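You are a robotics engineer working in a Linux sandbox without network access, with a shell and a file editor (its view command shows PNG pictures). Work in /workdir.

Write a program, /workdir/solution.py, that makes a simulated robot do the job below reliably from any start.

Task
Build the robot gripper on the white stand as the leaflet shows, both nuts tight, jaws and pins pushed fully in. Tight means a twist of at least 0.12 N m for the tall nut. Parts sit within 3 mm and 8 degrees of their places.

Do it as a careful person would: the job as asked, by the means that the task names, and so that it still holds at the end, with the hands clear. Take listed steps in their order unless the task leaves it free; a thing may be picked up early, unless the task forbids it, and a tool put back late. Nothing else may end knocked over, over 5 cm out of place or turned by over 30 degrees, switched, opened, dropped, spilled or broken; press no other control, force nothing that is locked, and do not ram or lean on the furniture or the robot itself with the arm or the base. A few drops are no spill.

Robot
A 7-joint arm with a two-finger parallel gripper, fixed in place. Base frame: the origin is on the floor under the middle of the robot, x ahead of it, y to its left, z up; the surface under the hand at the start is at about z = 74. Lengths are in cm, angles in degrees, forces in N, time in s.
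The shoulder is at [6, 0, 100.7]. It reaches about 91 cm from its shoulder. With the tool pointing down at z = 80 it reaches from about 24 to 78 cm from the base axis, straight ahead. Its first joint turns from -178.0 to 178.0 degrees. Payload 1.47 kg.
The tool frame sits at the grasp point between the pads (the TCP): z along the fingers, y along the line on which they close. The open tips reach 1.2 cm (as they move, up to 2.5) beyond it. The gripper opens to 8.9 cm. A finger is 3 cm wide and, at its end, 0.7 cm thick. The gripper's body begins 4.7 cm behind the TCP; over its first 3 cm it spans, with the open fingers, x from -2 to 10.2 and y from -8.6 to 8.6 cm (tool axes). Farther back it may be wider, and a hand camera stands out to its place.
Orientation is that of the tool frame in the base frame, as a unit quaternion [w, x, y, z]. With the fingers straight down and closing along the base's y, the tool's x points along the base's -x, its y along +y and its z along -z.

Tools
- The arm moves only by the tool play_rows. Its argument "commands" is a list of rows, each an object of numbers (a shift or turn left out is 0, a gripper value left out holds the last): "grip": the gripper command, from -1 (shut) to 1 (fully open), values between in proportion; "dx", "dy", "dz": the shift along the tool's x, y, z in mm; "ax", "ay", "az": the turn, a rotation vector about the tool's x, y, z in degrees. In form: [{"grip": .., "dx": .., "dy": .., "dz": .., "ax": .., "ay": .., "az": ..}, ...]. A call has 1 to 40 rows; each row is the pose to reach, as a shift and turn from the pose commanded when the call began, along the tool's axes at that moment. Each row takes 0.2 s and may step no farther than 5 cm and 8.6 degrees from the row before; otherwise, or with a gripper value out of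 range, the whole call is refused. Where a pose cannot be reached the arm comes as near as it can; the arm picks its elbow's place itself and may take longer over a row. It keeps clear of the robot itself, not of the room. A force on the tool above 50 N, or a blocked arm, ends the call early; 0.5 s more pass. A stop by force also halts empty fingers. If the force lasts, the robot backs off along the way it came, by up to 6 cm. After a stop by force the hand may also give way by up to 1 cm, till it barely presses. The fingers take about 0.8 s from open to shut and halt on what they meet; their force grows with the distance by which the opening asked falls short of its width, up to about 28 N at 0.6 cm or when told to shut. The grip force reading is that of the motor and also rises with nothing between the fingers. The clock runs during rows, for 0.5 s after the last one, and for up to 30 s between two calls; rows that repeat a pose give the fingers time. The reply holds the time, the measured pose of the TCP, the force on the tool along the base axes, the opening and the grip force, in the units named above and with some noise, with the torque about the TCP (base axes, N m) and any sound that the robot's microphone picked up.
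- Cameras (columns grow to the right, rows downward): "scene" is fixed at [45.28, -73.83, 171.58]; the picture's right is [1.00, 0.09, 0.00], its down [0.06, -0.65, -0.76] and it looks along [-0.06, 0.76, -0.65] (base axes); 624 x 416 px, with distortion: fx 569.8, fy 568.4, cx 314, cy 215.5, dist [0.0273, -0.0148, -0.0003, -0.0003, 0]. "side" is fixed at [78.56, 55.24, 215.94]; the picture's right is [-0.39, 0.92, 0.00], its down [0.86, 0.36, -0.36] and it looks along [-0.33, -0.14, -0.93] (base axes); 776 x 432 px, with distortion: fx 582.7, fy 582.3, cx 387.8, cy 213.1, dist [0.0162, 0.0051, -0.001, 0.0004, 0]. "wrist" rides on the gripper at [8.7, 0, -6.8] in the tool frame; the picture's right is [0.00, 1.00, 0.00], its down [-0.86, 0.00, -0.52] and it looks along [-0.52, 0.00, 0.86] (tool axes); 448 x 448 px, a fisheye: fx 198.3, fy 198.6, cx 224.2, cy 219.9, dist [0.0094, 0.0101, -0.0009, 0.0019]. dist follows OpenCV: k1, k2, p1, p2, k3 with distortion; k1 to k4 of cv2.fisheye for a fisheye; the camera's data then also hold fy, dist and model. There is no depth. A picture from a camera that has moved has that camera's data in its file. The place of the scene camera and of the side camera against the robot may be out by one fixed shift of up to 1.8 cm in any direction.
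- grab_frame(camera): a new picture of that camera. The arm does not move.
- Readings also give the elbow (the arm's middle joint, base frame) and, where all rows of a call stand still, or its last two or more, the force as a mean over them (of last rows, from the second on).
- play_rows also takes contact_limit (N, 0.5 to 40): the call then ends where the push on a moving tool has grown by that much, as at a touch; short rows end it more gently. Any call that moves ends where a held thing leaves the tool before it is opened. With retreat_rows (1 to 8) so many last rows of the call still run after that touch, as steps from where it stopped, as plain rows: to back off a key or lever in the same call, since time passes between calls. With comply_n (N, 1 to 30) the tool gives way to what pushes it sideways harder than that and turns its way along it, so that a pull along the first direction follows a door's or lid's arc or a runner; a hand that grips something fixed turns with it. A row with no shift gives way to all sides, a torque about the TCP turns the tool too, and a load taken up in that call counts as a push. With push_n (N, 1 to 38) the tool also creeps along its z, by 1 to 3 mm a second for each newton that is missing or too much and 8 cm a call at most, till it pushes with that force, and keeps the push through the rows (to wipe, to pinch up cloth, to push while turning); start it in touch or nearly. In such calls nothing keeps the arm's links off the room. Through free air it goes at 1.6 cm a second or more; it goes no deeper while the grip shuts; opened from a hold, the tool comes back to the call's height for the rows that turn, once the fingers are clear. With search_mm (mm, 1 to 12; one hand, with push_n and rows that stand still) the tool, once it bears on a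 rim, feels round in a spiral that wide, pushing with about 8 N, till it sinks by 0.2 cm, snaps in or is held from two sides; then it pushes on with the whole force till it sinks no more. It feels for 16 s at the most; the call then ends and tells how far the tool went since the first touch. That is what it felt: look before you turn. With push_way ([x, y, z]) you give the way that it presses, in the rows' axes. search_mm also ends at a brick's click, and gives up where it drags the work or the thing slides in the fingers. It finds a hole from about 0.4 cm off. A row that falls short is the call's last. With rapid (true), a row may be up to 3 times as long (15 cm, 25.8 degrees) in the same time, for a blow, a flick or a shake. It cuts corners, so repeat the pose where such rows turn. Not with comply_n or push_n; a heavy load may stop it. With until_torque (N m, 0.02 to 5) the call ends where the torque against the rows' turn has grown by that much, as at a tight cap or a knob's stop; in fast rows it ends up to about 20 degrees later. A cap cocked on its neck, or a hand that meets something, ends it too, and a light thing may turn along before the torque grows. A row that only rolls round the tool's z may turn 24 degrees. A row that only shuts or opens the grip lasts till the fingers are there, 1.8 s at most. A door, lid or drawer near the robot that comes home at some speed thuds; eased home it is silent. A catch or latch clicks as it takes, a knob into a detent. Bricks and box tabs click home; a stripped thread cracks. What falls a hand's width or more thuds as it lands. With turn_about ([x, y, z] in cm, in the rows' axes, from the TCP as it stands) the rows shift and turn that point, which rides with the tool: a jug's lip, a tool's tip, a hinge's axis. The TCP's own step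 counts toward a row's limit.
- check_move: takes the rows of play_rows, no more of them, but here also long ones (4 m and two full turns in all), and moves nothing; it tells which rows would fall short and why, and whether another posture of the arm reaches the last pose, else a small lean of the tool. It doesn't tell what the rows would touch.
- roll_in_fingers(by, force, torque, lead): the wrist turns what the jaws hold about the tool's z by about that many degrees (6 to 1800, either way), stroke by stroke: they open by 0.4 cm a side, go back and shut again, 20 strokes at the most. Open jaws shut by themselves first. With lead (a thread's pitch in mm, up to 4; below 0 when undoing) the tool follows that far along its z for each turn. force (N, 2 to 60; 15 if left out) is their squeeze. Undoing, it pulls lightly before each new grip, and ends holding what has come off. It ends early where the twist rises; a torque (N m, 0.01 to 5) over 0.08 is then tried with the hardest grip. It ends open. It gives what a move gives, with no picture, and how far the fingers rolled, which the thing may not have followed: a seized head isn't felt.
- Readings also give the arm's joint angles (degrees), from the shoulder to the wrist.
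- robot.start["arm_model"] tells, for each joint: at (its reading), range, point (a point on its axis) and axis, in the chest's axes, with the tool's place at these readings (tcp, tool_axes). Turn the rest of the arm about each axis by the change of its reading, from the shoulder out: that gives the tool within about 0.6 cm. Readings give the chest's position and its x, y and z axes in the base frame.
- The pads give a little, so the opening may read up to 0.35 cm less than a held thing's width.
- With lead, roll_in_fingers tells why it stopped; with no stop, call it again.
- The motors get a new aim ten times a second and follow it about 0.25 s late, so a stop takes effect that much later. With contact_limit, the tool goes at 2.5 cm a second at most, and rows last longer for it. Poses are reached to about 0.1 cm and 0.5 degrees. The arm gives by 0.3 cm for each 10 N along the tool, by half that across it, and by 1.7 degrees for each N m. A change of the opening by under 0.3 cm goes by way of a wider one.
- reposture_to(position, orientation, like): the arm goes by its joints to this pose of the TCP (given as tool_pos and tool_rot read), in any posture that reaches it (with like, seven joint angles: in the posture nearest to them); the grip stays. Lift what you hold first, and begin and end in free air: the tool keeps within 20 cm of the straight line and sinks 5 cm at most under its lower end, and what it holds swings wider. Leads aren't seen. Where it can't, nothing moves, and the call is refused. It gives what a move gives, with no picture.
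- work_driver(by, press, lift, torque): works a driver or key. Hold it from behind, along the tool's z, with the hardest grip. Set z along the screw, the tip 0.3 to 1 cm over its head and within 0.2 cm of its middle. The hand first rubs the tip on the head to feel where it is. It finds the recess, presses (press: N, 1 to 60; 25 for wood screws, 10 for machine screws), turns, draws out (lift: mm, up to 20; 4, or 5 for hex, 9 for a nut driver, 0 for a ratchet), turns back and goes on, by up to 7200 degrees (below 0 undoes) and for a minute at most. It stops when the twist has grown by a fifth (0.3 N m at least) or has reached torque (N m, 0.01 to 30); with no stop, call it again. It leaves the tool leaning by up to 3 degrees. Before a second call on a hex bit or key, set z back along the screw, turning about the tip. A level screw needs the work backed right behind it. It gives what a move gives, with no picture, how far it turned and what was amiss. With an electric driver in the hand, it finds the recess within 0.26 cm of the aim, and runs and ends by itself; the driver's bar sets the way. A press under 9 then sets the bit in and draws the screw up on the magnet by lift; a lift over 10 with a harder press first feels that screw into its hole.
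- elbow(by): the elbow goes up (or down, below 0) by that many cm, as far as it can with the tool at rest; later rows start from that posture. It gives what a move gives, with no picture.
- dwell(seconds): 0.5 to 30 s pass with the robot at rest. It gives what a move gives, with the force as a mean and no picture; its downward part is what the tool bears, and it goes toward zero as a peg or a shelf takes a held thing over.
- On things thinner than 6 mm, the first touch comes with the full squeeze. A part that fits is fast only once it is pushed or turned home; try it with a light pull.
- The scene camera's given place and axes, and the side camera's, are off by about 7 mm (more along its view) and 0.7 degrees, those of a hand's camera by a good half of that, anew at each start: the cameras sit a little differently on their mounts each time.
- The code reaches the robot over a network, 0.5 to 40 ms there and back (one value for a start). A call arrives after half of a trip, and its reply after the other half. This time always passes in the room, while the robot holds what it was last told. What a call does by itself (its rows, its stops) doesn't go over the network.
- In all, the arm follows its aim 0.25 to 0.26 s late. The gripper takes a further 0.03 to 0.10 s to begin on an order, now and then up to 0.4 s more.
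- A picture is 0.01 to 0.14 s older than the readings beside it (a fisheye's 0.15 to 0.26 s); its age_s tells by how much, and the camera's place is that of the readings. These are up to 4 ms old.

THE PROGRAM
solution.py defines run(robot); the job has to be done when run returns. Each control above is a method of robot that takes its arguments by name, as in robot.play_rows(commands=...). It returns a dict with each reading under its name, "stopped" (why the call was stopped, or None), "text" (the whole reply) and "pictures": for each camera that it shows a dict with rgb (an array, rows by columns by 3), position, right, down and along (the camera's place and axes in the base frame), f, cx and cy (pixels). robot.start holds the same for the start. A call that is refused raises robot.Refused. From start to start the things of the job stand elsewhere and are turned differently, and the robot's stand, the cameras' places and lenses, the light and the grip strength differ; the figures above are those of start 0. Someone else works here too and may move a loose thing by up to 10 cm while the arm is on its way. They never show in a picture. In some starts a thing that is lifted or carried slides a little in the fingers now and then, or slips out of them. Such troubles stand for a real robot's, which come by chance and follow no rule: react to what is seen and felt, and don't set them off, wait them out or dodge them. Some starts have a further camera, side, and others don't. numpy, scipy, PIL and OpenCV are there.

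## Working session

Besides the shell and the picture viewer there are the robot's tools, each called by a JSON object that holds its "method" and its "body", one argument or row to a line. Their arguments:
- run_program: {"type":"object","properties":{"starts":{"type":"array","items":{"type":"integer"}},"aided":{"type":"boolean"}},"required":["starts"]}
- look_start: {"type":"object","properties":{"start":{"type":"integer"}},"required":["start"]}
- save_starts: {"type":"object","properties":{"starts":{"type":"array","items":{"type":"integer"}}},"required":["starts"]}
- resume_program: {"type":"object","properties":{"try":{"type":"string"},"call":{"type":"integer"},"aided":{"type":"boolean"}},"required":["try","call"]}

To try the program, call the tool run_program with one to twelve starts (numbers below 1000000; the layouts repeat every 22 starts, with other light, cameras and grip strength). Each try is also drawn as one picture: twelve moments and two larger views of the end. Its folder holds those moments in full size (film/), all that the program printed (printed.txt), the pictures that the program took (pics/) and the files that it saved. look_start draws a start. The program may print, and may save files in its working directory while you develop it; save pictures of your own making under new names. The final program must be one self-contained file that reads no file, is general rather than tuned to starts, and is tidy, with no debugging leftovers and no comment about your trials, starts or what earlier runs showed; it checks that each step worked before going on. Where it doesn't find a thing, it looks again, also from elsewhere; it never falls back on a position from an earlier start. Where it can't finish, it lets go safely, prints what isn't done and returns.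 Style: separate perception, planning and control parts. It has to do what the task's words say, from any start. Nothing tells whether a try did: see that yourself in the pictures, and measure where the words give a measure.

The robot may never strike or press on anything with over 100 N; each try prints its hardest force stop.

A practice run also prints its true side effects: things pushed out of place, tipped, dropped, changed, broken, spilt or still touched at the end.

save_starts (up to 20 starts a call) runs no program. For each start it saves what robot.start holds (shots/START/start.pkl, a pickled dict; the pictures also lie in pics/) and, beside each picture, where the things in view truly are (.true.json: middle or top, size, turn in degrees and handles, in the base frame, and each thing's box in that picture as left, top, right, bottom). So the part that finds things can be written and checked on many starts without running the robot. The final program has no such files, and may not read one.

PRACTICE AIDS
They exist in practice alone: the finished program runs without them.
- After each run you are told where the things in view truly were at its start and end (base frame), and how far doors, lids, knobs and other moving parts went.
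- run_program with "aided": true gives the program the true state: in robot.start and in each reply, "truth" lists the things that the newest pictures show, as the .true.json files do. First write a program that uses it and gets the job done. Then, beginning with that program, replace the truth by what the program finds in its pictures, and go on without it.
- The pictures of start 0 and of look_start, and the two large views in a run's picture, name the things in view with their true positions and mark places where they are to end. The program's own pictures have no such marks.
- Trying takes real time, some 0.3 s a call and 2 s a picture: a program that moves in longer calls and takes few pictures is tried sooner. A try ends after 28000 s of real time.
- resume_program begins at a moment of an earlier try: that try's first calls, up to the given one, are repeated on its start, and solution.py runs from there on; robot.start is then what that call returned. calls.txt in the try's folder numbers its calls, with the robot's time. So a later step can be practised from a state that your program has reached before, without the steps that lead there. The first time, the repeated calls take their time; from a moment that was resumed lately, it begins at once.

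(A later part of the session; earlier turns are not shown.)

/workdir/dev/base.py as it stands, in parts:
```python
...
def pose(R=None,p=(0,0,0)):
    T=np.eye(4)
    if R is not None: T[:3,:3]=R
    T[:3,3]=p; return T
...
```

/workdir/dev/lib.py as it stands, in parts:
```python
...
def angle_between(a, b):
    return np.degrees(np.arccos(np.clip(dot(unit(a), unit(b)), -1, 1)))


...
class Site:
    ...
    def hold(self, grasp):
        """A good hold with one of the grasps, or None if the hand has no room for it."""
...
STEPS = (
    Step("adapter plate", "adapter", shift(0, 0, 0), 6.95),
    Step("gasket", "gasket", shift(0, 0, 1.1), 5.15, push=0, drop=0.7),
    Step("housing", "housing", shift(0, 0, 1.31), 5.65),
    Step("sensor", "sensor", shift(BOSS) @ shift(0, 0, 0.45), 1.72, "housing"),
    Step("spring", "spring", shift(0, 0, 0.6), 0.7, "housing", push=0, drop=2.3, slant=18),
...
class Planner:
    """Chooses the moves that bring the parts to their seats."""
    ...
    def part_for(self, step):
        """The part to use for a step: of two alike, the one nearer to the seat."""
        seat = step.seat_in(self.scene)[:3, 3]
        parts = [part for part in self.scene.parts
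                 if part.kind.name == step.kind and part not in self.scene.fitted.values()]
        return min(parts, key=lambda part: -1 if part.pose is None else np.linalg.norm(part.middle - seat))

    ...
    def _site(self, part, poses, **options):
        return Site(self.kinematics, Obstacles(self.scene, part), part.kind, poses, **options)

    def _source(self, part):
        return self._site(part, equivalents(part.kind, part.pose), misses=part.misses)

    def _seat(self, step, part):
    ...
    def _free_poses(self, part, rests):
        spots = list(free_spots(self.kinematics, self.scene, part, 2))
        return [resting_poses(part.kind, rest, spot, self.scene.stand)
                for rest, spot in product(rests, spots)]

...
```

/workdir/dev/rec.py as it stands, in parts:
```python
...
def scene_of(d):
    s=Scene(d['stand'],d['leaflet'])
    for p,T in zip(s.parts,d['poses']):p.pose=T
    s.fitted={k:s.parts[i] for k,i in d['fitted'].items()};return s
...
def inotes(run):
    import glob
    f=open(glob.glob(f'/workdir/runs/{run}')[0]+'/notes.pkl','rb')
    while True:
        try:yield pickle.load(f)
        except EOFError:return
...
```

{"method": "run_program", "body": {
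  "starts": [31,32,33,34,36,38,39,40,41,42,43],
  "aided": true
}}

```text
start 31: the program ran to its end; ended at 1949 s after 1108 calls; force stops 0; side effects: none; picture: runs/015_start31/film.png
truly, at the start (base frame, cm): adapter plate middle [40.0, 29.2, 75.1], turned -44.0 degrees; flat gasket middle [37.3, 48.6, 75.8], turned -44.0 degrees; gripper housing middle [32.1, 59.5, 76.6], turned -102.0 degrees; return spring middle [26.9, 48.1, 75.6], turned 93.0 degrees; gripper piston middle [62.8, 31.3, 75.7], turned -154.0 degrees; piston sensor middle [43.2, 23.6, 76.2], turned -115.0 degrees; jaw guide middle [48.1, 17.1, 75.5], turned -140.0 degrees; base jaw middle [50.2, 7.1, 76.0], turned -64.0 degrees; gripper finger middle [81.2, -6.9, 77.1], turned 175.0 degrees; locking pin middle [70.6, 8.6, 75.5], turned -131.0 degrees; finger pad middle [56.6, 0.3, 75.0], turned -61.0 degrees; base jaw middle [61.0, 20.9, 76.8], turned 11.0 degrees; gripper finger middle [65.8, -8.8, 77.1], turned 73.0 degrees; locking pin middle [69.7, -13.7, 74.7], turned 103.0 degrees; finger pad middle [72.0, 24.8, 75.4], turned -30.0 degrees; tall nut middle [78.4, -1.1, 76.1], turned -137.0 degrees
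truly, at the end (base frame, cm): adapter plate middle [52.3, 28.3, 77.5], turned -45.0 degrees; flat gasket middle [52.3, 28.2, 78.2], turned -45.0 degrees; gripper housing middle [53.1, 27.6, 80.1], turned -46.0 degrees; return spring middle [52.3, 28.3, 79.7], turned 62.0 degrees; gripper piston middle [52.3, 28.3, 82.2], turned -147.0 degrees; piston sensor middle [52.9, 23.8, 80.9], turned 158.0 degrees; jaw guide middle [52.4, 28.3, 82.9], turned 135.0 degrees; base jaw middle [50.7, 30.0, 84.6], turned -45.0 degrees; gripper finger middle [50.8, 30.0, 88.0], turned 135.0 degrees; locking pin middle [53.5, 26.3, 85.7], turned -45.0 degrees; finger pad middle [51.2, 29.6, 90.4], turned 134.0 degrees; base jaw middle [54.0, 26.7, 84.6], turned -46.0 degrees; gripper finger middle [54.0, 26.7, 88.0], turned -46.0 degrees; locking pin middle [50.3, 29.6, 85.7], turned -46.0 degrees; finger pad middle [53.6, 27.1, 90.4], turned -46.0 degrees; tall nut middle [54.4, 30.4, 83.9], turned -69.0 degrees

start 32: the program ran to its end; ended at 1694 s after 943 calls; force stops 0; side effects: none; picture: runs/015_start32/film.png
truly, at the start (base frame, cm): adapter plate middle [48.4, 13.5, 75.3], turned -90.0 degrees; flat gasket middle [49.2, 20.9, 75.8], turned -90.0 degrees; gripper housing middle [37.0, 31.6, 76.6], turned 12.0 degrees; return spring middle [40.9, 7.6, 75.3], turned 5.0 degrees; gripper piston middle [56.8, 31.0, 76.5], turned 18.0 degrees; piston sensor middle [29.5, -4.2, 76.2], turned 132.0 degrees; jaw guide middle [37.6, -6.5, 75.5], turned 141.0 degrees; base jaw middle [34.8, 3.4, 76.0], turned 149.0 degrees; gripper finger middle [27.7, -38.1, 75.1], turned -135.0 degrees; locking pin middle [46.6, 5.4, 74.7], turned -60.0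 degrees; finger pad middle [30.6, -24.1, 75.0], turned 63.0 degrees; base jaw middle [47.1, -50.5, 76.0], turned -52.0 degrees; gripper finger middle [50.2, -26.5, 77.9], turned 50.0 degrees; locking pin middle [60.3, -8.0, 74.7], turned -148.0 degrees; finger pad middle [40.7, -30.6, 75.8], turned 110.0 degrees; tall nut middle [45.3, -25.3, 76.1], turned -146.0 degrees
truly, at the end (base frame, cm): adapter plate middle [47.0, -2.1, 77.5], turned -90.0 degrees; flat gasket middle [47.0, -2.1, 78.2], turned 90.0 degrees; gripper housing middle [47.0, -3.1, 80.1], turned -90.0 degrees; return spring middle [47.1, -2.1, 79.7], turned 104.0 degrees; gripper piston middle [47.0, -2.0, 82.3], turned -12.0 degrees; piston sensor middle [44.3, -5.7, 80.9], turned 57.0 degrees; jaw guide middle [47.0, -2.0, 82.9], turned -90.0 degrees; base jaw middle [47.1, -4.2, 84.6], turned -90.0 degrees; gripper finger middle [47.1, 0.4, 88.0], turned 90.0 degrees; locking pin middle [46.4, 0.4, 85.7], turned 74.0 degrees; finger pad middle [47.1, -3.7, 90.4], turned -91.0 degrees; base jaw middle [47.1, 0.4, 84.6], turned 90.0 degrees; gripper finger middle [47.1, -4.3, 88.0], turned -90.0 degrees; locking pin middle [46.4, -4.3, 85.7], turned -89.0 degrees; finger pad middle [47.1, -0.2, 90.4], turned 90.0 degrees; tall nut middle [50.0, -2.0, 83.9], turned -137.0 degrees

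start 33: the program ran to its end; ended at 1823 s after 1054 calls; force stops 0; side effects: none; picture: runs/015_start33/film.png
truly, at the start (base frame, cm): adapter plate middle [62.1, 23.2, 74.5], turned -53.0 degrees; flat gasket middle [50.1, 8.3, 75.4], turned -106.0 degrees; gripper housing middle [46.4, 22.0, 76.6], turned 89.0 degrees; return spring middle [33.1, -4.6, 74.8], turned -146.0 degrees; gripper piston middle [57.1, -16.8, 75.7], turned -107.0 degrees; piston sensor middle [60.8, 7.6, 74.8], turned 86.0 degrees; jaw guide middle [59.0, -58.2, 75.0], turned -98.0 degrees; base jaw middle [61.3, -10.1, 76.0], turned -145.0 degrees; gripper finger middle [62.8, -37.6, 77.1], turned 97.0 degrees; locking pin middle [41.2, 4.4, 75.5], turned -141.0 degrees; finger pad middle [44.9, -22.7, 75.8], turned 31.0 degrees; base jaw middle [51.5, -43.2, 76.8], turned 26.0 degrees; gripper finger middle [33.5, -54.7, 75.0], turned -1.0 degrees; locking pin middle [55.6, -6.5, 74.7], turned 57.0 degrees; finger pad middle [47.5, -54.0, 75.0], turned 169.0 degrees; tall nut middle [29.8, -16.4, 75.3], turned -178.0 degrees
truly, at the end (base frame, cm): adapter plate middle [47.0, -12.0, 77.5], turned -90.0 degrees; flat gasket middle [47.0, -12.1, 78.2], turned 90.0 degrees; gripper housing middle [47.0, -13.2, 80.1], turned -90.0 degrees; return spring middle [47.0, -12.1, 79.7], turned -156.0 degrees; gripper piston middle [47.0, -12.1, 82.2], turned -102.0 degrees; piston sensor middle [44.3, -15.7, 80.9], turned 13.0 degrees; jaw guide middle [47.0, -12.0, 82.9], turned -90.0 degrees; base jaw middle [47.0, -14.4, 84.6], turned 89.0 degrees; gripper finger middle [47.0, -14.5, 88.0], turned -91.0 degrees; locking pin middle [41.2, 4.4,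 75.5], turned -141.0 degrees; finger pad middle [44.9, -22.7, 75.8], turned 31.0 degrees; base jaw middle [47.0, -9.8, 84.6], turned -89.0 degrees; gripper finger middle [47.4, -33.1, 75.7], turned -60.0 degrees; locking pin middle [55.6, -6.5, 74.7], turned 57.0 degrees; finger pad middle [47.5, -54.0, 75.0], turned 169.0 degrees; tall nut middle [44.0, -12.0, 83.9], turned 176.0 degrees

start 34: the program ran to its end; ended at 1735 s after 977 calls; force stops 0; side effects: none; picture: runs/015_start34/film.png
truly, at the start (base frame, cm): adapter plate middle [36.6, 49.7, 75.3], turned -57.0 degrees; flat gasket middle [26.4, 53.3, 75.6], turned -67.0 degrees; gripper housing middle [24.7, 71.4, 76.5], turned -131.0 degrees; return spring middle [36.0, 22.8, 74.8], turned -20.0 degrees; gripper piston middle [50.9, 45.8, 75.7], turned -14.0 degrees; piston sensor middle [32.1, 32.3, 76.2], turned 28.0 degrees; jaw guide middle [62.4, 30.2, 75.8], turned 95.0 degrees; base jaw middle [24.6, 33.0, 76.0], turned -176.0 degrees; gripper finger middle [83.1, 12.9, 75.1], turned -30.0 degrees; locking pin middle [65.6, 15.4, 75.5], turned 71.0 degrees; finger pad middle [48.1, 22.8, 75.8], turned 34.0 degrees; base jaw middle [55.8, 13.1, 76.8], turned 79.0 degrees; gripper finger middle [62.6, 9.9, 77.9], turned 104.0 degrees; locking pin middle [75.8, 16.1, 75.5], turned -67.0 degrees; finger pad middle [57.8, 19.8, 75.8], turned 164.0 degrees; tall nut middle [50.3, 4.8, 75.3], turned -164.0 degrees
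truly, at the end (base frame, cm): adapter plate middle [45.3, 35.4, 77.5], turned -45.0 degrees; flat gasket middle [45.3, 35.4, 78.2], turned -45.0 degrees; gripper housing middle [46.0, 34.6, 80.1], turned -46.0 degrees; return spring middle [45.3, 35.3, 79.7], turned 3.0 degrees; gripper piston middle [45.2, 35.4, 82.2], turned -12.0 degrees; piston sensor middle [45.9, 30.9, 80.9], turned -67.0 degrees; jaw guide middle [45.3, 35.3, 82.9], turned -45.0 degrees; base jaw middle [46.9, 33.7, 84.6], turned 134.0 degrees; gripper finger middle [43.6, 37.0, 88.0], turned 135.0 degrees; locking pin middle [46.4, 33.3, 85.7], turned -45.0 degrees; finger pad middle [46.5, 34.2, 90.4], turned -46.0 degrees; base jaw middle [43.6, 37.0, 84.6], turned -45.0 degrees; gripper finger middle [46.9, 33.8, 88.0], turned -46.0 degrees; locking pin middle [43.2, 36.6, 85.7], turned -50.0 degrees; finger pad middle [44.0, 36.6, 90.4], turned 135.0 degrees; tall nut middle [43.1, 33.2, 83.9], turned -138.0 degrees

start 36: the program ran to its end; ended at 1858 s after 1062 calls; force stops 0; side effects: none; picture: runs/015_start36/film.png
truly, at the start (base frame, cm): adapter plate middle [11.8, 39.8, 74.5], turned 180.0 degrees; flat gasket middle [23.6, 55.9, 75.8], turned -29.0 degrees; gripper housing middle [16.0, 61.0, 76.6], turned -137.0 degrees; return spring middle [44.4, 34.2, 75.8], turned -30.0 degrees; gripper piston middle [33.2, 27.3, 75.7], turned -3.0 degrees; piston sensor middle [18.3, 35.8, 76.2], turned -152.0 degrees; jaw guide middle [38.9, 44.9, 75.7], turned 153.0 degrees; base jaw middle [43.1, 28.7, 76.0], turned 62.0 degrees; gripper finger middle [47.1, 35.2, 75.2], turned -158.0 degrees; locking pin middle [25.5, 46.9, 75.5], turned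 -1.0 degrees; finger pad middle [58.0, -4.6, 75.0], turned -118.0 degrees; base jaw middle [59.0, 13.1, 76.8], turned 106.0 degrees; gripper finger middle [53.9, 6.4, 77.9], turned 31.0 degrees; locking pin middle [35.4, 21.5, 74.7], turned 131.0 degrees; finger pad middle [73.9, 7.7, 75.0], turned 91.0 degrees; tall nut middle [42.5, 5.0, 75.3], turned -85.0 degrees
truly, at the end (base frame, cm): adapter plate middle [38.2, 35.4, 77.5], turned 135.0 degrees; flat gasket middle [38.2, 35.3, 78.2], turned -45.0 degrees; gripper housing middle [38.9, 34.6, 80.1], turned -46.0 degrees; return spring middle [38.2, 35.4, 79.7], turned 26.0 degrees; gripper piston middle [38.2, 35.4, 82.2], turned -10.0 degrees; piston sensor middle [38.8, 30.9, 80.9], turned 90.0 degrees; jaw guide middle [38.2, 35.4, 82.9], turned 135.0 degrees; base jaw middle [39.9, 33.7, 84.6], turned 134.0 degrees; gripper finger middle [53.2, 21.7, 75.7], turned -165.0 degrees; locking pin middle [25.5, 46.9, 75.5], turned -1.0 degrees; finger pad middle [58.0, -4.6, 75.0], turned -118.0 degrees; base jaw middle [36.6, 37.0, 84.6], turned -43.0 degrees; gripper finger middle [53.9, 6.4, 77.9], turned 31.0 degrees; locking pin middle [35.4, 21.5, 74.7], turned 131.0 degrees; finger pad middle [73.9, 7.7, 75.0], turned 91.0 degrees; tall nut middle [36.1, 33.2, 83.9], turned -65.0 degrees

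start 38: the program ran to its end; ended at 1733 s after 992 calls; force stops 0; side effects: none; picture: runs/015_start38/film.png
truly, at the start (base frame, cm): adapter plate middle [45.2, 42.0, 75.1], turned -70.0 degrees; flat gasket middle [54.3, 29.4, 75.4], turned -101.0 degrees; gripper housing middle [70.3, 41.7, 76.3], turned 82.0 degrees; return spring middle [49.4, 3.4, 74.8], turned -121.0 degrees; gripper piston middle [41.2, 4.0, 75.7], turned 106.0 degrees; piston sensor middle [66.5, 11.1, 76.2], turned 65.0 degrees; jaw guide middle [60.4, -16.9, 75.8], turned -150.0 degrees; base jaw middle [47.8, -26.8, 76.8], turned 171.0 degrees; gripper finger middle [49.1, -31.0, 77.9], turned 169.0 degrees; locking pin middle [40.0, -30.6, 74.7], turned 171.0 degrees; finger pad middle [57.3, -26.9, 75.8], turned -85.0 degrees; base jaw middle [41.8, 10.9, 76.0], turned 15.0 degrees; gripper finger middle [65.9, -34.8, 75.1], turned -34.0 degrees; locking pin middle [60.0, 16.2, 74.7], turned -80.0 degrees; finger pad middle [53.7, -39.0, 75.0], turned -162.0 degrees; tall nut middle [70.6, 16.5, 75.3], turned 73.0 degrees
truly, at the end (base frame, cm): adapter plate middle [57.0, 8.0, 77.5], turned -90.0 degrees; flat gasket middle [57.0, 8.0, 78.2], turned -90.0 degrees; gripper housing middle [57.0, 6.9, 80.1], turned -91.0 degrees; return spring middle [57.1, 8.0, 79.7], turned -99.0 degrees; gripper piston middle [57.0, 8.0, 82.3], turned 124.0 degrees; piston sensor middle [54.3, 4.4, 80.9], turned 138.0 degrees; jaw guide middle [57.0, 8.0, 82.9], turned -91.0 degrees; base jaw middle [57.0, 10.4, 84.6], turned 90.0 degrees; gripper finger middle [57.0, 5.7, 88.0], turned -91.0 degrees; locking pin middle [56.4, 10.4, 85.7], turned -74.0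 degrees; finger pad middle [57.0, 6.4, 90.4], turned -91.0 degrees; base jaw middle [57.0, 5.7, 84.6], turned -91.0 degrees; gripper finger middle [57.0, 10.4, 88.0], turned 90.0 degrees; locking pin middle [56.3, 5.8, 85.7], turned 84.0 degrees; finger pad middle [57.0, 9.8, 90.4], turned 90.0 degrees; tall nut middle [54.0, 8.0, 83.9], turned 46.0 degrees

start 39: the program ran to its end; ended at 1858 s after 1081 calls; force stops 0; side effects: none; picture: runs/015_start39/film.png
truly, at the start (base frame, cm): adapter plate middle [34.6, 21.0, 74.5], turned 115.0 degrees; flat gasket middle [34.9, 45.5, 75.8], turned -45.0 degrees; gripper housing middle [41.1, 38.5, 76.6], turned 113.0 degrees; return spring middle [38.9, 10.8, 74.8], turned 141.0 degrees; gripper piston middle [12.2, 51.8, 75.7], turned -178.0 degrees; piston sensor middle [48.4, 45.7, 76.2], turned -128.0 degrees; jaw guide middle [68.4, 7.8, 75.8], turned 128.0 degrees; base jaw middle [47.7, 15.9, 76.6], turned -167.0 degrees; gripper finger middle [81.2, 18.5, 77.1], turned -67.0 degrees; locking pin middle [56.1, 23.2, 75.3], turned 46.0 degrees; finger pad middle [55.4, 8.0, 75.8], turned -87.0 degrees; base jaw middle [61.8, 24.7, 76.5], turned 167.0 degrees; gripper finger middle [84.3, -3.7, 77.1], turned 101.0 degrees; locking pin middle [49.0, 32.3, 75.3], turned 136.0 degrees; finger pad middle [49.8, 4.5, 75.8], turned 175.0 degrees; tall nut middle [47.8, -1.6, 75.3], turned -30.0 degrees
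truly, at the end (base frame, cm): adapter plate middle [48.8, 24.8, 77.5], turned 135.0 degrees; flat gasket middle [48.8, 24.8, 78.2], turned -45.0 degrees; gripper housing middle [49.6, 24.0, 80.1], turned -45.0 degrees; return spring middle [48.9, 24.7, 79.7], turned 150.0 degrees; gripper piston middle [48.8, 24.8, 82.3], turned 122.0 degrees; piston sensor middle [49.5, 20.3, 80.9], turned 149.0 degrees; jaw guide middle [48.8, 24.8, 82.9], turned 135.0 degrees; base jaw middle [47.1, 26.6, 84.6], turned 134.0 degrees; gripper finger middle [50.5, 23.2, 88.0], turned -45.0 degrees; locking pin middle [46.7, 26.1, 85.7], turned -46.0 degrees; finger pad middle [50.0, 23.6, 90.4], turned -45.0 degrees; base jaw middle [50.4, 23.2, 84.6], turned 135.0 degrees; gripper finger middle [47.2, 26.6, 88.0], turned 134.0 degrees; locking pin middle [50.0, 22.8, 85.7], turned -45.0 degrees; finger pad middle [47.6, 26.1, 90.4], turned 134.0 degrees; tall nut middle [50.9, 26.9, 83.9], turned -23.0 degrees

start 40: the program ran to its end; ended at 1761 s after 1025 calls; force stops 0; side effects: none; picture: runs/015_start40/film.png
truly, at the start (base frame, cm): adapter plate middle [43.6, -31.0, 75.3], turned 112.0 degrees; flat gasket middle [51.0, 13.0, 75.8], turned -76.0 degrees; gripper housing middle [52.7, 25.8, 76.6], turned -178.0 degrees; return spring middle [42.1, 19.8, 75.6], turned 128.0 degrees; gripper piston middle [33.0, 12.2, 75.7], turned 65.0 degrees; piston sensor middle [61.8, 7.9, 76.2], turned 178.0 degrees; jaw guide middle [38.3, 0.2, 75.7], turned 129.0 degrees; base jaw middle [50.9, -51.5, 76.8], turned 170.0 degrees; gripper finger middle [34.7, -56.7, 77.1], turned -32.0 degrees; locking pin middle [35.5, -11.8, 74.7], turned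 179.0 degrees; finger pad middle [30.1, -49.7, 75.0], turned -130.0 degrees; base jaw middle [31.0, -27.4, 76.5], turned -153.0 degrees; gripper finger middle [52.0, -36.1, 77.9], turned 56.0 degrees; locking pin middle [55.2, -7.4, 74.7], turned -151.0 degrees; finger pad middle [29.6, -32.2, 75.0], turned 35.0 degrees; tall nut middle [53.0, -31.6, 76.1], turned 17.0 degrees
truly, at the end (base frame, cm): adapter plate middle [47.0, -12.0, 77.5], turned 90.0 degrees; flat gasket middle [47.0, -12.0, 78.2], turned -90.0 degrees; gripper housing middle [47.0, -13.2, 80.1], turned -90.0 degrees; return spring middle [47.0, -12.1, 79.7], turned 47.0 degrees; gripper piston middle [47.0, -12.0, 82.3], turned 33.0 degrees; piston sensor middle [44.3, -15.7, 80.9], turned 81.0 degrees; jaw guide middle [47.0, -12.0, 82.9], turned 90.0 degrees; base jaw middle [47.1, -9.6, 84.6], turned 89.0 degrees; gripper finger middle [47.1, -9.6, 88.0], turned 89.0 degrees; locking pin middle [46.5, -14.3, 85.7], turned -90.0 degrees; finger pad middle [47.1, -10.2, 90.4], turned 89.0 degrees; base jaw middle [47.1, -14.3, 84.6], turned -90.0 degrees; gripper finger middle [47.1, -14.3, 88.0], turned -90.0 degrees; locking pin middle [46.4, -9.6, 85.7], turned 87.0 degrees; finger pad middle [47.1, -13.7, 90.4], turned -90.0 degrees; tall nut middle [50.0, -12.0, 83.9], turned 37.0 degrees

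start 41: the program ran to its end; ended at 1819 s after 1009 calls; force stops 0; side effects: none; picture: runs/015_start41/film.png
truly, at the start (base frame, cm): adapter plate middle [58.8, 1.4, 75.1], turned -10.0 degrees; flat gasket middle [51.6, 10.9, 75.8], turned -88.0 degrees; gripper housing middle [52.8, 30.8, 76.2], turned 115.0 degrees; return spring middle [38.5, 22.9, 75.6], turned -42.0 degrees; gripper piston middle [37.2, 2.9, 76.5], turned 21.0 degrees; piston sensor middle [47.8, 20.3, 77.0], turned -153.0 degrees; jaw guide middle [48.7, -30.7, 75.8], turned 164.0 degrees; base jaw middle [32.9, -46.8, 76.8], turned -125.0 degrees; gripper finger middle [30.9, -41.3, 77.1], turned -136.0 degrees; locking pin middle [35.2, -15.6, 74.7], turned -80.0 degrees; finger pad middle [46.0, -49.4, 75.8], turned 93.0 degrees; base jaw middle [56.3, -12.6, 76.0], turned 163.0 degrees; gripper finger middle [30.0, -33.6, 77.1], turned 140.0 degrees; locking pin middle [61.3, -39.3, 74.7], turned -170.0 degrees; finger pad middle [30.5, -13.0, 75.0], turned -173.0 degrees; tall nut middle [27.8, -29.3, 75.3], turned 102.0 degrees
truly, at the end (base frame, cm): adapter plate middle [47.0, -12.1, 77.5], turned 90.0 degrees; flat gasket middle [47.0, -12.1, 78.2], turned 90.0 degrees; gripper housing middle [47.0, -13.1, 80.1], turned -89.0 degrees; return spring middle [47.1, -12.0, 79.7], turned -96.0 degrees; gripper piston middle [47.0, -12.0, 82.3], turned 11.0 degrees; piston sensor middle [44.4, -15.7, 80.9], turned 72.0 degrees; jaw guide middle [47.0, -12.0, 82.9], turned 90.0 degrees; base jaw middle [47.1, -9.6, 84.6], turned -90.0 degrees; gripper finger middle [47.1, -9.6, 88.0], turned 90.0 degrees; locking pin middle [46.5, -14.2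, 85.7], turned -91.0 degrees; finger pad middle [47.1, -10.2, 90.4], turned 90.0 degrees; base jaw middle [47.1, -14.2, 84.6], turned 90.0 degrees; gripper finger middle [47.1, -14.3, 88.0], turned -90.0 degrees; locking pin middle [46.4, -9.6, 85.7], turned -91.0 degrees; finger pad middle [47.1, -13.7, 90.4], turned -90.0 degrees; tall nut middle [44.0, -12.0, 83.9], turned 118.0 degrees

start 42: the program ran to its end; ended at 1711 s after 961 calls; force stops 0; side effects: none; picture: runs/015_start42/film.png
truly, at the start (base frame, cm): adapter plate middle [34.2, 3.0, 75.0], turned -64.0 degrees; flat gasket middle [48.5, 15.6, 75.7], turned -93.0 degrees; gripper housing middle [37.8, 28.1, 76.6], turned 95.0 degrees; return spring middle [39.9, -23.5, 75.6], turned -22.0 degrees; gripper piston middle [52.2, -14.5, 76.2], turned -127.0 degrees; piston sensor middle [47.7, 10.3, 77.0], turned -32.0 degrees; jaw guide middle [49.5, -29.0, 75.8], turned -86.0 degrees; base jaw middle [34.2, -5.6, 76.0], turned 69.0 degrees; gripper finger middle [60.4, -1.0, 77.1], turned -9.0 degrees; locking pin middle [50.3, -39.4, 75.5], turned 26.0 degrees; finger pad middle [33.5, -10.9, 75.0], turned -97.0 degrees; base jaw middle [54.2, -4.6, 76.5], turned 131.0 degrees; gripper finger middle [28.8, -47.7, 75.0], turned -66.0 degrees; locking pin middle [30.3, -38.2, 74.7], turned 47.0 degrees; finger pad middle [72.9, -32.3, 75.0], turned -98.0 degrees; tall nut middle [51.8, -18.5, 76.1], turned -46.0 degrees
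truly, at the end (base frame, cm): adapter plate middle [47.0, -7.0, 77.5], turned -90.0 degrees; flat gasket middle [47.0, -7.0, 78.2], turned 90.0 degrees; gripper housing middle [47.1, -8.1, 80.1], turned -90.0 degrees; return spring middle [47.1, -7.2, 79.7], turned -1.0 degrees; gripper piston middle [47.0, -6.9, 82.3], turned -12.0 degrees; piston sensor middle [44.4, -10.7, 80.9], turned -133.0 degrees; jaw guide middle [47.0, -7.0, 82.9], turned -90.0 degrees; base jaw middle [47.1, -4.6, 84.6], turned -90.0 degrees; gripper finger middle [47.1, -9.3, 88.0], turned -90.0 degrees; locking pin middle [46.5, -9.2, 85.7], turned -90.0 degrees; finger pad middle [47.1, -8.7, 90.4], turned -90.0 degrees; base jaw middle [47.1, -9.2, 84.6], turned 90.0 degrees; gripper finger middle [47.1, -4.6, 88.0], turned 90.0 degrees; locking pin middle [46.5, -4.6, 85.7], turned -95.0 degrees; finger pad middle [47.1, -5.2, 90.4], turned 90.0 degrees; tall nut middle [44.0, -7.0, 83.9], turned -63.0 degrees

start 43: the program ran to its end; ended at 1925 s after 1106 calls; force stops 0; side effects: none; picture: runs/015_start43/film.png
truly, at the start (base frame, cm): adapter plate middle [13.2, 45.8, 75.3], turned 14.0 degrees; flat gasket middle [32.9, 44.7, 75.4], turned -66.0 degrees; gripper housing middle [27.7, 58.2, 76.6], turned 74.0 degrees; return spring middle [23.1, 27.5, 74.8], turned 53.0 degrees; gripper piston middle [7.9, 58.2, 75.7], turned -138.0 degrees; piston sensor middle [43.8, 22.4, 77.2], turned -154.0 degrees; jaw guide middle [34.6, 19.6, 75.0], turned 109.0 degrees; base jaw middle [61.4, 7.1, 76.8], turned -38.0 degrees; gripper finger middle [61.6, 15.7, 77.9], turned -177.0 degrees; locking pin middle [42.9, 37.9, 74.7], turned -66.0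 degrees; finger pad middle [45.6, 13.4, 75.8], turned 11.0 degrees; base jaw middle [54.1, 33.6, 76.0], turned 176.0 degrees; gripper finger middle [44.1, 6.7, 77.1], turned -54.0 degrees; locking pin middle [59.9, -7.1, 75.0], turned -6.0 degrees; finger pad middle [72.2, 24.3, 75.0], turned -89.0 degrees; tall nut middle [51.0, 12.6, 76.1], turned 139.0 degrees
truly, at the end (base frame, cm): adapter plate middle [45.2, 28.3, 77.5], turned -45.0 degrees; flat gasket middle [45.2, 28.3, 78.2], turned 135.0 degrees; gripper housing middle [46.1, 27.5, 80.1], turned -45.0 degrees; return spring middle [45.4, 28.3, 79.7], turned 16.0 degrees; gripper piston middle [45.3, 28.3, 82.2], turned 169.0 degrees; piston sensor middle [46.0, 23.8, 80.9], turned 109.0 degrees; jaw guide middle [45.3, 28.3, 82.9], turned -45.0 degrees; base jaw middle [43.6, 30.0, 84.6], turned -45.0 degrees; gripper finger middle [46.9, 26.7, 88.0], turned -45.0 degrees; locking pin middle [46.5, 26.2, 85.7], turned -40.0 degrees; finger pad middle [46.5, 27.1, 90.4], turned -45.0 degrees; base jaw middle [46.9, 26.7, 84.6], turned 135.0 degrees; gripper finger middle [43.7, 30.0, 88.0], turned 135.0 degrees; locking pin middle [43.2, 29.5, 85.7], turned -47.0 degrees; finger pad middle [44.1, 29.6, 90.4], turned 135.0 degrees; tall nut middle [43.1, 26.2, 83.9], turned 102.0 degrees
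```

```bash
cd /workdir; for d in runs/015_start*; do echo "$d $(grep -c MISHAP $d/log.txt) $(tail -1 $d/log.txt | cut -c1-120)"; done; cat dev/mis.sh dev/lg.sh dev/fin.py
```

```text
runs/015_start31 4 #276 c1108 t1949 cpu157 END []
runs/015_start32 0 #248 c943 t1694 cpu108 END []
runs/015_start33 0 #223 c1054 t1823 cpu130 END ['left finger', 'right pin']
runs/015_start34 0 #262 c977 t1735 cpu97 END []
runs/015_start36 0 #217 c1062 t1858 cpu137 END ['right finger', 'left finger']
runs/015_start38 2 #260 c992 t1733 cpu102 END []
runs/015_start39 2 #267 c1081 t1858 cpu125 END []
runs/015_start40 4 #267 c1025 t1761 cpu103 END []
runs/015_start41 3 #270 c1009 t1819 cpu99 END []
runs/015_start42 0 #256 c961 t1711 cpu105 END []
runs/015_start43 3 #279 c1106 t1925 cpu119 END []
#!/bin/bash
# mis.sh RUN START before after maxlines: context of mishaps
grep -v -E " (support|roll|review) " /workdir/runs/$1_start$2/log.txt | grep -B${3:-3} -A${4:-0} -E "MISHAP" | grep -v "nut does not come" | sed 's/ cpu[0-9]*//; s/ t[0-9]* / /; s/  */ /g' | cut -c1-150 | head -${5:-30}
#!/bin/bash
# lg.sh RUN START from to [exclude-regex]
awk -v a=$3 -v b=$4 '{n=substr($1,2)+0} n>=a&&n<=b' /workdir/runs/$1_start$2/log.txt | grep -v -E "^#[0-9]+ c[0-9]+ t[0-9]+ cpu[0-9]+ (${5:-held|lifted|before}) " | sed 's/ cpu[0-9]*//; s/ t[0-9]* / /; s/  */ /g; s/ c[0-9]* / /; s/\([ \[-]\)0\./\1./g; s/TRUE//; s/ None//g' | cut -c1-130
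"""true final places in the stand's frame"""
from rec import *
import sys,glob
def stand_frame(N,truth):
    S=[n for n in N if n['state']][-1]['state']['stand'].copy();yaw=round(rotation_vector(S)[2]/45)*45
    return shift(S[0,3],S[1,3],77)@turn(yaw*Z)
def rel(N,d,kinds):
    S=inverse(stand_frame(N,d['truth']))
    return sorted([(NAME[t['name']],apply(S,t['centre']).round(2).tolist(),t['tilt']) for t in d['truth'] if NAME.get(t['name']) in kinds],key=lambda r:(r[1][0]>0,r[0]))
if __name__=='__main__':
  for s in sys.argv[2:]:
    N=notes(f'{sys.argv[1]}_start{s}')
    print(s,*[f'{k}{c[0],c[1]}' for k,c,t in rel(N,N[-1],('jaw','finger','pin','guide'))])
```

```bash
cd /workdir; n=$(grep "STEP 12" runs/015_start33/log.txt | head -1 | cut -d' ' -f1 | tr -d '#'); dev/lg.sh 015 33 $n $((n+24)); echo; n=$(grep "STEP 11" runs/015_start36/log.txt | head -1| cut -d' ' -f1 | tr -d '#'); dev/lg.sh 015 36 $n $((n+20)); for s in 31 38 39 40 41 43; do echo == $s; dev/mis.sh 015 $s 2 0 20; done
```

```text
#166 STEP 12 left finger 300
#167 locate finger .61 .69 .12 .99 [-.04 -.01 -.04] tilt 90/90
#168 plan finger False 10.24 6.30 30.27 60.00
#170 shut 6.32 6.30 [-.07 .03 . ] [-.4, .1, .3]
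#171 locate finger .68 .82 .87 17.89 [-.03 .05 .05] tilt 108/108
#172 plan finger False .51 2.10 3.35 15.00
#174 shut 2.12 2.10 [-. .09 -.07] [-.3, -.5, .9]
#175 locate finger .66 .76 .93 18.16 [-.01 -.03 .05] tilt 108/108
#176 plan finger False .51 2.10 3.33 15.00
#178 shut 2.13 2.10 [-.04 -.07 -.04] [.1, .1, .3]
#179 locate finger .71 .80 .92 17.82 [-.06 .01 .05] tilt 108/108
#180 plan finger False .51 2.10 3.25 15.00
#182 shut 2.13 2.10 [.02 .05 .06] [.2, .3, .4]
#183 locate finger .65 .79 .87 18.16 [-.04 .04 .06] tilt 108/108
#184 plan finger False .50 2.10 3.17 15.00
#186 shut 2.09 2.10 [ .13 -.03 -.06] [-.2, -1.2, .5]
#187 locate finger .63 .84 .94 18.03 [ .02 -.03 .07] tilt 108/108
#188 plan finger False .51 2.10 3.50 15.00
#190 shut 2.06 2.10 [ .09 -.03 .02] [.0, .2, -.1]

#159 STEP 11 right finger 284
#160 spot finger .72 .63 [-.02 -.08 .06] tilt 108/108
#161 locate finger .69 .57 .06 .46 [-.02 -.05 .02] tilt 108/108
#162 plan finger False .52 2.10 18.00 .00
#164 shut 2.14 2.10 [ .01 -.03 .02] [-.6, .5, .4]
#165 locate finger .72 .64 .95 18.11 [ .01 -.02 .01] tilt 108/108
#166 plan finger False .52 2.10 17.98 .00
#168 shut 2.12 2.10 [ . -.01 -.11] [-.8, -.5, 3.0]
#169 locate finger .72 .57 .91 17.91 [-. .03 .04] tilt 108/108
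#170 plan finger False .52 2.10 17.91 .00
#172 shut 2.11 2.10 [ . -.02 .02] [-.7, -.3, .2]
#173 locate finger .67 .54 .99 18.06 [ .03 -.02 -.01] tilt 108/108
#174 plan finger False .52 2.10 18.05 .00
#176 shut 2.15 2.10 [-. -.01 -.04] [.8, -.4, 1.9]
#177 locate finger .71 .68 .91 18.18 [-.04 . .03] tilt 108/108
#178 plan finger False .53 2.10 18.27 .00
== 31
#57 c228 plan spring True 1.44 3.00 0.00 0.00
#58 c234 before 0.02 -0.99 1.00 TRUE[5.17 5.63 0.01] tilt 0/0
#59 c234 MISHAP the spring has been moved
#60 c246 locate spring 0.11 -0.99 1.84 123.36 TRUE[ 5.31 6.64 -1. ] tilt 0/66
#61 c246 spot spring 0.46 0.58 TRUE[-0.05 -0.01 0.01] tilt 0/0
#62 c246 MISHAP the spring is not where it was seen
--
#140 c590 unsure jaw 0.44 0.48 TRUE[-0.07 -0. 0.11] tilt 0/2
#141 c590 locate jaw 0.44 0.48 0.17 2.19 TRUE[-0.08 -0. 0.12] tilt 0/2
#142 c590 MISHAP the jaw is not where it was seen
--
#152 c646 unsure jaw 0.41 0.48 TRUE[-0.05 -0.03 -0.01] tilt 0/0
#153 c646 locate jaw 0.41 0.48 0.06 1.87 TRUE[-0.05 -0.03 -0.01] tilt 0/0
#154 c646 MISHAP the jaw is not where it was seen
== 38
#189 c758 plan pin True 3.24 1.38 0.00 30.00
#190 c764 before 0.01 -0.98 1.00 TRUE[ 8.51 2.85 -0.01] tilt 107/90
#191 c764 MISHAP the pin has been moved
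#192 c776 locate pin 0.01 -0.93 4.70 178.19 TRUE[ 7.34 3.05 -1.37] tilt 107/180
#193 c776 spot pin 0.70 0.75 TRUE[-0.05 -0.02 -0.01] tilt 107/90
#194 c776 MISHAP the pin is not where it was seen
== 39
#136 c547 push -6.51 [-0.6, 0.2, -1.8] None
#138 c563 check 0.20 -0.60 0.73 [-0.04 0.1 3.26] TRUE[-4.25 4.14 0.92] tilt 90/2
#139 c563 MISHAP the part does not sit in its place
--
#142 c584 spot jaw 0.57 -0.06 TRUE[ 9.58 -15.82 8.73] tilt 90/118
#143 c593 locate jaw 0.21 -0.82 1.86 132.51 TRUE[ 9.56 -16.03 8.1 ] tilt 90/88
#144 c593 MISHAP the jaw is not where it was seen
== 40
#21 c80 before 0.71 0.80 1.00 TRUE[ 0.02 0.01 -0. ] tilt 0/90
#22 c82 shut 1.42 1.38 [-0.05 0.07 0.04] [0.1, -0.3, -1.5]
#23 c83 MISHAP the part has slipped out of the fingers
--
#170 c656 before 0.72 0.76 1.00 TRUE[-0. 0.05 -0.06] tilt 0/0
#171 c658 shut 2.12 2.10 [-0.04 -0.1 -0.07] [-0.3, 0.2, 0.1]
#172 c659 MISHAP the part has slipped out of the fingers
--
#234 c918 plan pad True 0.43 2.20 0.00 0.00
#235 c924 before 0.11 -0.99 1.00 TRUE[-0.7 2.89 -0.01] tilt 0/0
#236 c924 MISHAP the pad has been moved
#237 c936 locate pad 0.19 -0.68 2.32 90.24 TRUE[-0.76 2.18 -0.71] tilt 0/85
#238 c936 spot pad 0.83 0.94 TRUE[ 0.05 -0.06 -0.01] tilt 0/0
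#239 c936 MISHAP the pad is not where it was seen
== 41
#43 c178 before 0.74 0.58 1.00 TRUE[0.01 0.05 0.03] tilt 8/8
#44 c180 shut 4.82 4.80 [-0.02 0.05 -0.03] [-0.7, 0.2, 0.5]
#45 c181 MISHAP the part has slipped out of the fingers
--
#86 c365 locate guide 0.15 0.36 1.62 163.36 TRUE[ 1.46 0.74 -0.42] tilt 0/5
#87 c365 spot guide 0.66 0.73 TRUE[-0.01 -0.02 0.06] tilt 0/0
#88 c365 MISHAP the guide is not where it was seen
--
#206 c789 ready 1.33 TRUE[-1.25 -0.28 1.24] tilt 21/90
#207 c789 slid 0.77 8.00 TRUE[-1.25 -0.39 1.71] tilt 21/83
#208 c789 MISHAP the part does not go in
== 43
#30 c113 in True 0.46 [0.5, -0.9, 3.3]
#31 c114 press 0.53 [-0.9, -1.0, 7.9] None
#32 c115 MISHAP the part has slipped out of the fingers
--
#112 c458 before 0.55 0.91 1.00 TRUE[-36.04 27.55 8.58] tilt 0/0
#113 c460 shut 1.64 1.60 [0.03 0.04 0.03] [0.1, 0.8, 0.6]
#114 c461 MISHAP the part has slipped out of the fingers
--
#146 c637 unsure jaw 0.46 0.49 TRUE[-0.05 0.01 -0.02] tilt 0/0
#147 c637 locate jaw 0.46 0.49 0.19 179.59 TRUE[-0.05 0.01 -0.02] tilt 0/0
#148 c637 MISHAP the jaw is not where it was seen
```

```bash
cd /workdir/dev; cat t4.py; cat > t5.py <<'E'
from rec import *
import sys
def load(run,i):
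    K=None
    for k,n in enumerate(inotes(run)):
        K=n.get('kin',K)
        if k==i:return K,scene_of(n['state']),n
if __name__=='__main__':
  for run,i,st in (('015_start33',172,12),('015_start33',168,12),('015_start36',166,11)):
    K,sc,n=load(run,i);P=Planner(K,sc);step=STEPS[st];part=P.part_for(step)
    print(run,i,'up',part.pose[2,:3],part.middle)
    src=P._source(part);seat=P._seat(step,part)
    tgt=P._site(part,P._free_poses(part,part.kind.rests[:1])[0])
    G=src.grasps
    keys=sorted({(round(float(w),1),round(float(angle_between(g[:3,2],-Z)))) for g,w in zip(G,src.widths)})
    for w,a in keys:
        idx=[j for j in range(len(G)) if round(float(src.widths[j]),1)==w and round(float(angle_between(G[j][:3,2],-Z)))==a]
        f=[j for j in idx if np.isfinite(src.costs[j].min())];g=[j for j in idx if np.isfinite(tgt.costs[j].min())]
        both=sorted(set(f)&set(g),key=lambda j:src.grasp_costs[j])
        if w<3 and a<70:print(w,a,len(idx),len(f),len(g),len(both),sum(src.hold(j) is not None for j in both[:60]),sum(tgt.hold(j) is not None for j in both[:60]),sum(bool(src.hold(j) and tgt.hold(j)) for j in both[:60]))
E
python3 t5.py
```

```text
from t1 import *
def nominal(sc,step,p):p.pose=step.seat_in(sc);sc.fitted[step.title]=p
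def desc(m):
    t=m.transfer;G=inverse(t.take.part)@t.take.tool
    return f"{'' if m.final else '*'}{m.part.kind.name} c{t.cost:.1f} w{t.take.width:.1f} l{angle_between(t.take.tool[:3,2],-Z):.0f}/{angle_between(t.leave.tool[:3,2],-Z):.0f}"+(f" o{t.take.opening-t.take.width:.1f}/{t.leave.opening-t.take.width:.1f} tip{apply(G,Z*tip_reach(t.take.width))}" if V else '')
if __name__=='__main__':
  V=len(sys.argv)==2
  for s in map(int,sys.argv[1:]):
    st=pickle.load(open(f'../shots/{s}/start.pkl','rb'));K=Kinematics(st)
    stand,L,g,poses=pickle.load(open(f'../data/scene{s}.pkl','rb'));sc=Scene(stand,L)
    for p,T in zip(sc.parts,poses):p.pose=T
    P=Planner(K,sc);out=[];t0=time.time()
    for p in sc.loose():
        if P.will_be_walled_in(p):t=P.set_aside(p);out.append("W"+(desc(Move(p,t)) if t else "none"));p.pose=t.leave.part if t else p.pose
    for step in STEPS:
        c=[p for p in sc.loose() if p.kind.name==step.kind]
        if not c:nominal(sc,step,sc.parts[-1]);continue
        p=c[0]
        for i in range(4):
            t=time.time();m=P.next_move(step,p);t=time.time()-t
            if m is None:out.append(f'{step.title} NONE {t:.0f}s');break
            if V or not m.final or m.transfer.cost>5 or t>4:out.append(desc(m)+f' {t:.1f}s')
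            if m.final:break
            m.part.pose=m.transfer.leave.part
        nominal(sc,step,p)
    print(s,f'{time.time()-t0:.0f}s',('\n' if V else ' | ').join(out),flush=True)
015_start33 172 up [-0.95 -0.03 -0.31] [ 47.13 -33.35  75.65]
2.1 0 234 0 198 0 0 0 0
2.1 15 588 0 420 0 0 0 0
2.1 30 584 0 408 0 0 0 0
2.1 45 576 0 400 0 0 0 0
2.1 60 568 61 396 29 29 0 0
2.2 0 264 0 220 0 0 0 0
2.2 15 604 0 376 0 0 0 0
2.2 30 600 0 312 0 0 0 0
2.2 45 592 0 280 0 0 0 0
2.2 60 600 0 276 0 0 0 0
015_start33 168 up [ 0.  1. -0.] [ 33.54 -54.69  75.04]
2.1 0 234 0 198 0 0 0 0
2.1 15 588 0 420 0 0 0 0
2.1 30 584 0 408 0 0 0 0
2.1 45 576 0 400 0 0 0 0
2.1 60 568 0 396 0 0 0 0
2.2 0 264 0 220 0 0 0 0
2.2 15 604 0 376 0 0 0 0
2.2 30 600 0 312 0 0 0 0
2.2 45 592 0 280 0 0 0 0
2.2 60 600 42 276 0 0 0 0
015_start36 166 up [-0.95  0.03 -0.31] [53.19 21.72 75.69]
2.1 0 234 0 198 0 0 0 0
2.1 15 588 0 420 0 0 0 0
2.1 30 584 0 408 0 0 0 0
2.1 45 576 0 400 0 0 0 0
2.1 60 568 24 396 0 0 0 0
2.2 0 264 0 220 0 0 0 0
2.2 15 604 0 376 0 0 0 0
2.2 30 600 0 312 0 0 0 0
2.2 45 592 0 280 0 0 0 0
2.2 60 600 0 276 0 0 0 0
```

```bash
cd /workdir; dev/lg.sh 015 39 126 160 "support"; dev/lg.sh 015 41 196 222 "support|slide"; dev/lg.sh 015 43 24 42 support; grep -E "^(54[0-9]) " runs/015_start39/rec.txt | sed -E 's/\| tool_rot[^|]*//; s/\| joint.*//' | cut -c1-420
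```

```text
#126 check .74 .73 1.00 [.06 .03 .78] [-.02 .01 -.1 ] tilt 0/1
#127 STEP 9 right jaw 286
#128 locate jaw .64 .45 .26 4.66 [-. -.02 -.01] tilt 21/23
#129 plan jaw True 1.82 2.20 13.63 15.00
#130 before .62 .44 1.00 [-. -.02 -.01] tilt 21/23
#131 shut 2.20 2.20 [-.03 -.02 .05] [-.4, .6, -.3]
#132 ready 2.20 [-.09 .03 -.06] tilt 2/0
#133 in True 5.09 [-.1, .2, -.6]
#134 press 4.95 [6.5, -5.2, -.2]
#135 search -3.60 [.5, -.6, -1.5] 
#136 push -6.51 [-.6, .2, -1.8]
#138 check .20 -.60 .73 [-.04 .1 3.26] [-4.25 4.14 .92] tilt 90/2
#139 MISHAP the part does not sit in its place
#141 check .20 -.61 .75 [-.04 .15 5.63] [-4.1 4.3 .82] tilt 90/5
#142 spot jaw .57 -.06 [ 9.58 -15.82 8.73] tilt 90/118
#143 locate jaw .21 -.82 1.86 132.51 [ 9.56 -16.03 8.1 ] tilt 90/88
#144 MISHAP the jaw is not where it was seen
#145 resurvey 
#146 spot jaw .64 .13 [ . .08 -.14] tilt 90/90
#147 locate jaw .64 .20 .10 .87 [-.02 .03 -.07] tilt 90/89
#148 plan jaw False 4.72 2.20 44.29 45.00
#149 before .67 -.51 1.00 [-.02 .03 -.07] tilt 90/89
#150 shut 2.21 2.20 [ .01 -.04 .07] [-.1, -.6, -.2]
#151 locate jaw .58 .45 .09 179.22 [.02 .05 .02] tilt 18/17
#152 plan jaw True 1.22 2.20 17.04 .00
#153 before .56 .56 1.00 [.02 .05 .02] tilt 18/17
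#154 shut 2.20 2.20 [ .08 -.05 -.01] [-.2, -.6, .9]
#155 ready 2.20 [-.05 .01 .02] tilt 1/0
#156 in True 5.02 [.6, -.8, -1.8]
#157 press 4.97 [5.1, -5.4, -2.5]
#158 search .04 [.5, -2.0, -.7] it sank and bears again, or is h
#159 push -.05 [12.2, -8.4, -3.3]
#196 shut 1.42 1.38 [-.09 -.05 .01] [-.1, .1, -.6]
#197 ready 1.33 [-1.15 .02 -.02] tilt 19/90
#198 slid 1.14 .00 [-1.15 -.28 1.08] tilt 19/90
#199 in True 1.18 [-1.2, .7, .6]
#200 press 1.14 [-8.3, .5, 1.9]
#201 search 1.12 [-9.2, -1.2, .4] 
#202 ready 1.33 [-1.24 -.28 1.16] tilt 18/90
#203 in True 1.15 [-2.2, .1, -.4]
#204 press 1.11 [-8.6, .1, 2.0]
#205 search 1.06 [-7.0, -1.1, -1.5] 
#206 ready 1.33 [-1.25 -.28 1.24] tilt 21/90
#207 slid .77 8.00 [-1.25 -.39 1.71] tilt 21/83
#208 MISHAP the part does not go in
#209 locate pin .69 .65 .66 15.40 [ .02 -.02 .02] tilt 32/90
#210 plan pin True 2.43 1.38 .00 15.00
#211 before .68 .73 1.00 [ .02 -.02 .02] tilt 32/90
#212 shut 1.41 1.38 [ . -.03 .06] [.1, -.2, .6]
#213 ready 1.35 [ .01 .08 -. ] tilt 18/90
#214 in True -.02 [-.8, -.2, .4]
#215 push -.14 [-13.7, 1.9, 7.4]
#218 check .67 .77 .43 [.06 .07 .92] [ .04 -.05 .05] tilt 12/91
#219 STEP 14 left pin 284
#220 locate pin .59 .85 .08 23.52 [ .05 -.05 .02] tilt 0/90
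#221 plan pin True 3.93 1.38 15.00 .00
#222 before .65 .85 1.00 [ .05 -.05 .02] tilt 0/90
#24 locate adapter .72 .74 .07 .45 [-.04 .05 -.03] tilt 11/12
#25 plan adapter True .94 5.60 11.61 .00
#26 before .64 .64 1.00 [-.04 .05 -.03] tilt 11/12
#27 shut 5.59 5.60 [-.01 .05 -. ] [-.1, .4, -.2]
#28 ready 5.55 [ . .04 -.76] tilt 5/0
#29 slid .48 .00 [ . .04 -.28] tilt 5/0
#30 in True .46 [.5, -.9, 3.3]
#31 press .53 [-.9, -1.0, 7.9]
#32 MISHAP the part has slipped out of the fingers
#33 check .68 .10 .94 [-.05 .09 .92] [ . -.02 -. ] tilt 0/1
#34 STEP 1 gasket 279
#35 locate gasket .86 .95 .02 .69 [-.02 -.01 -.06] tilt 8/9
#36 plan gasket True 3.57 7.80 7.00 15.00
#37 before .67 .94 1.00 [-.02 -.01 -.06] tilt 8/9
#38 shut 7.81 7.80 [ .01 -.04 -.06] [.8, .4, .4]
#39 ready 7.81 [ .06 -.03 .03] tilt 1/0
#40 in False -.04 [-1.1, 1.1, -.6]
#41 check .77 .95 .93 [.05 .06 .33] [-.04 -.01 -.07] tilt 0/0
#42 STEP 2 housing 279
540 play_rows {'commands': 23} =>  clock: 1069.8 | tool_pos: [54.84, 18.63, 88.68] | ft_force: [-0.1, -0.5, -0.9] | torque: [-0.02, 0.0, 0.01] | finger_gap: 2.2 | grip_force: 27.8 
541 play_rows {'commands': 2} =>  clock: 1070.7 | tool_pos: [54.82, 18.61, 86.92] | ft_force: [-0.2, -0.4, -0.7] | torque: [0.0, 0.02, 0.01] | finger_gap: 2.2 | grip_force: 27.5 
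542 dwell {'seconds': 0.5} =>  clock: 1071.8 | tool_pos: [54.84, 18.61, 86.94] | ft_force: [0.6, 0.3, -1.1] | mean force: [-0.2, 0.05, -1.31] | torque: [0.02, 0.01, 0.02] | finger_gap: 2.2 | grip_force: 27.8 
543 grab_frame {'camera': 'wrist'} =>  
544 play_rows {'commands': 3, 'contact_limit': 5} => stopped in row 3: the force on the tool changed by as much as was asked; the commanded pose now lies on the row's line, as far along as the tool got clock: 1073.4 | tool_pos: [54.46, 19.1, 86.99] | ft_force: [-0.1, 0.2, -0.6] | torque: [-0.01, -0.01, -0.03] | finger_gap: 2.2 | grip_force: 28.6 
545 play_rows {'commands': 5, 'push_n': 8, 'push_way': [-0.97, -0.0, 0.26]} =>  clock: 1075.0 | tool_pos: [54.33, 19.16, 87.06] | ft_force: [6.5, -5.2, -0.2] | mean force: [5.22, -3.87, -1.11] | torque: [-0.21, -0.23, 0.05] | finger_gap: 2.2 | grip_force: 27.9 
546 play_rows {'commands': 5, 'push_n': 14, 'push_way': [-0.97, 0.0, 0.25], 'search_mm': 3} =>  clock: 1084.1 | tool_pos: [48.38, 25.3, 89.24] | ft_force: [0.5, -0.6, -1.5] | mean force: [3.13, -2.88, 0.76] | torque: [-0.02, -0.02, -0.01] | finger_gap: 2.2 | grip_force: 28.1 
547 play_rows {'commands': 5, 'push_n': 14, 'push_way': [-0.92, 0.03, 0.39]} =>  clock: 1085.6 | tool_pos: [46.34, 27.38, 89.25] | ft_force: [-0.6, 0.2, -1.8] | mean force: [0.1, 0.12, -1.08] | torque: [0.0, -0.01, -0.03] | finger_gap: 2.2 | grip_force: 27.9 
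548 play_rows {'commands': 1} =>  clock: 1086.5 | tool_pos: [46.35, 27.38, 89.27] | ft_force: [-0.7, -0.1, 0.4] | mean force: [-0.01, 0.14, -0.3] | torque: [0.01, -0.02, 0.0] | finger_gap: 3.52 | grip_force: 0.0 
549 play_rows {'commands': 3} =>  clock: 1087.6 | tool_pos: [47.32, 26.33, 92.5] | ft_force: [-0.7, -0.2, 0.0] | torque: [0.03, 0.02, -0.04] | finger_gap: 3.52 | grip_force: 0.1 
```

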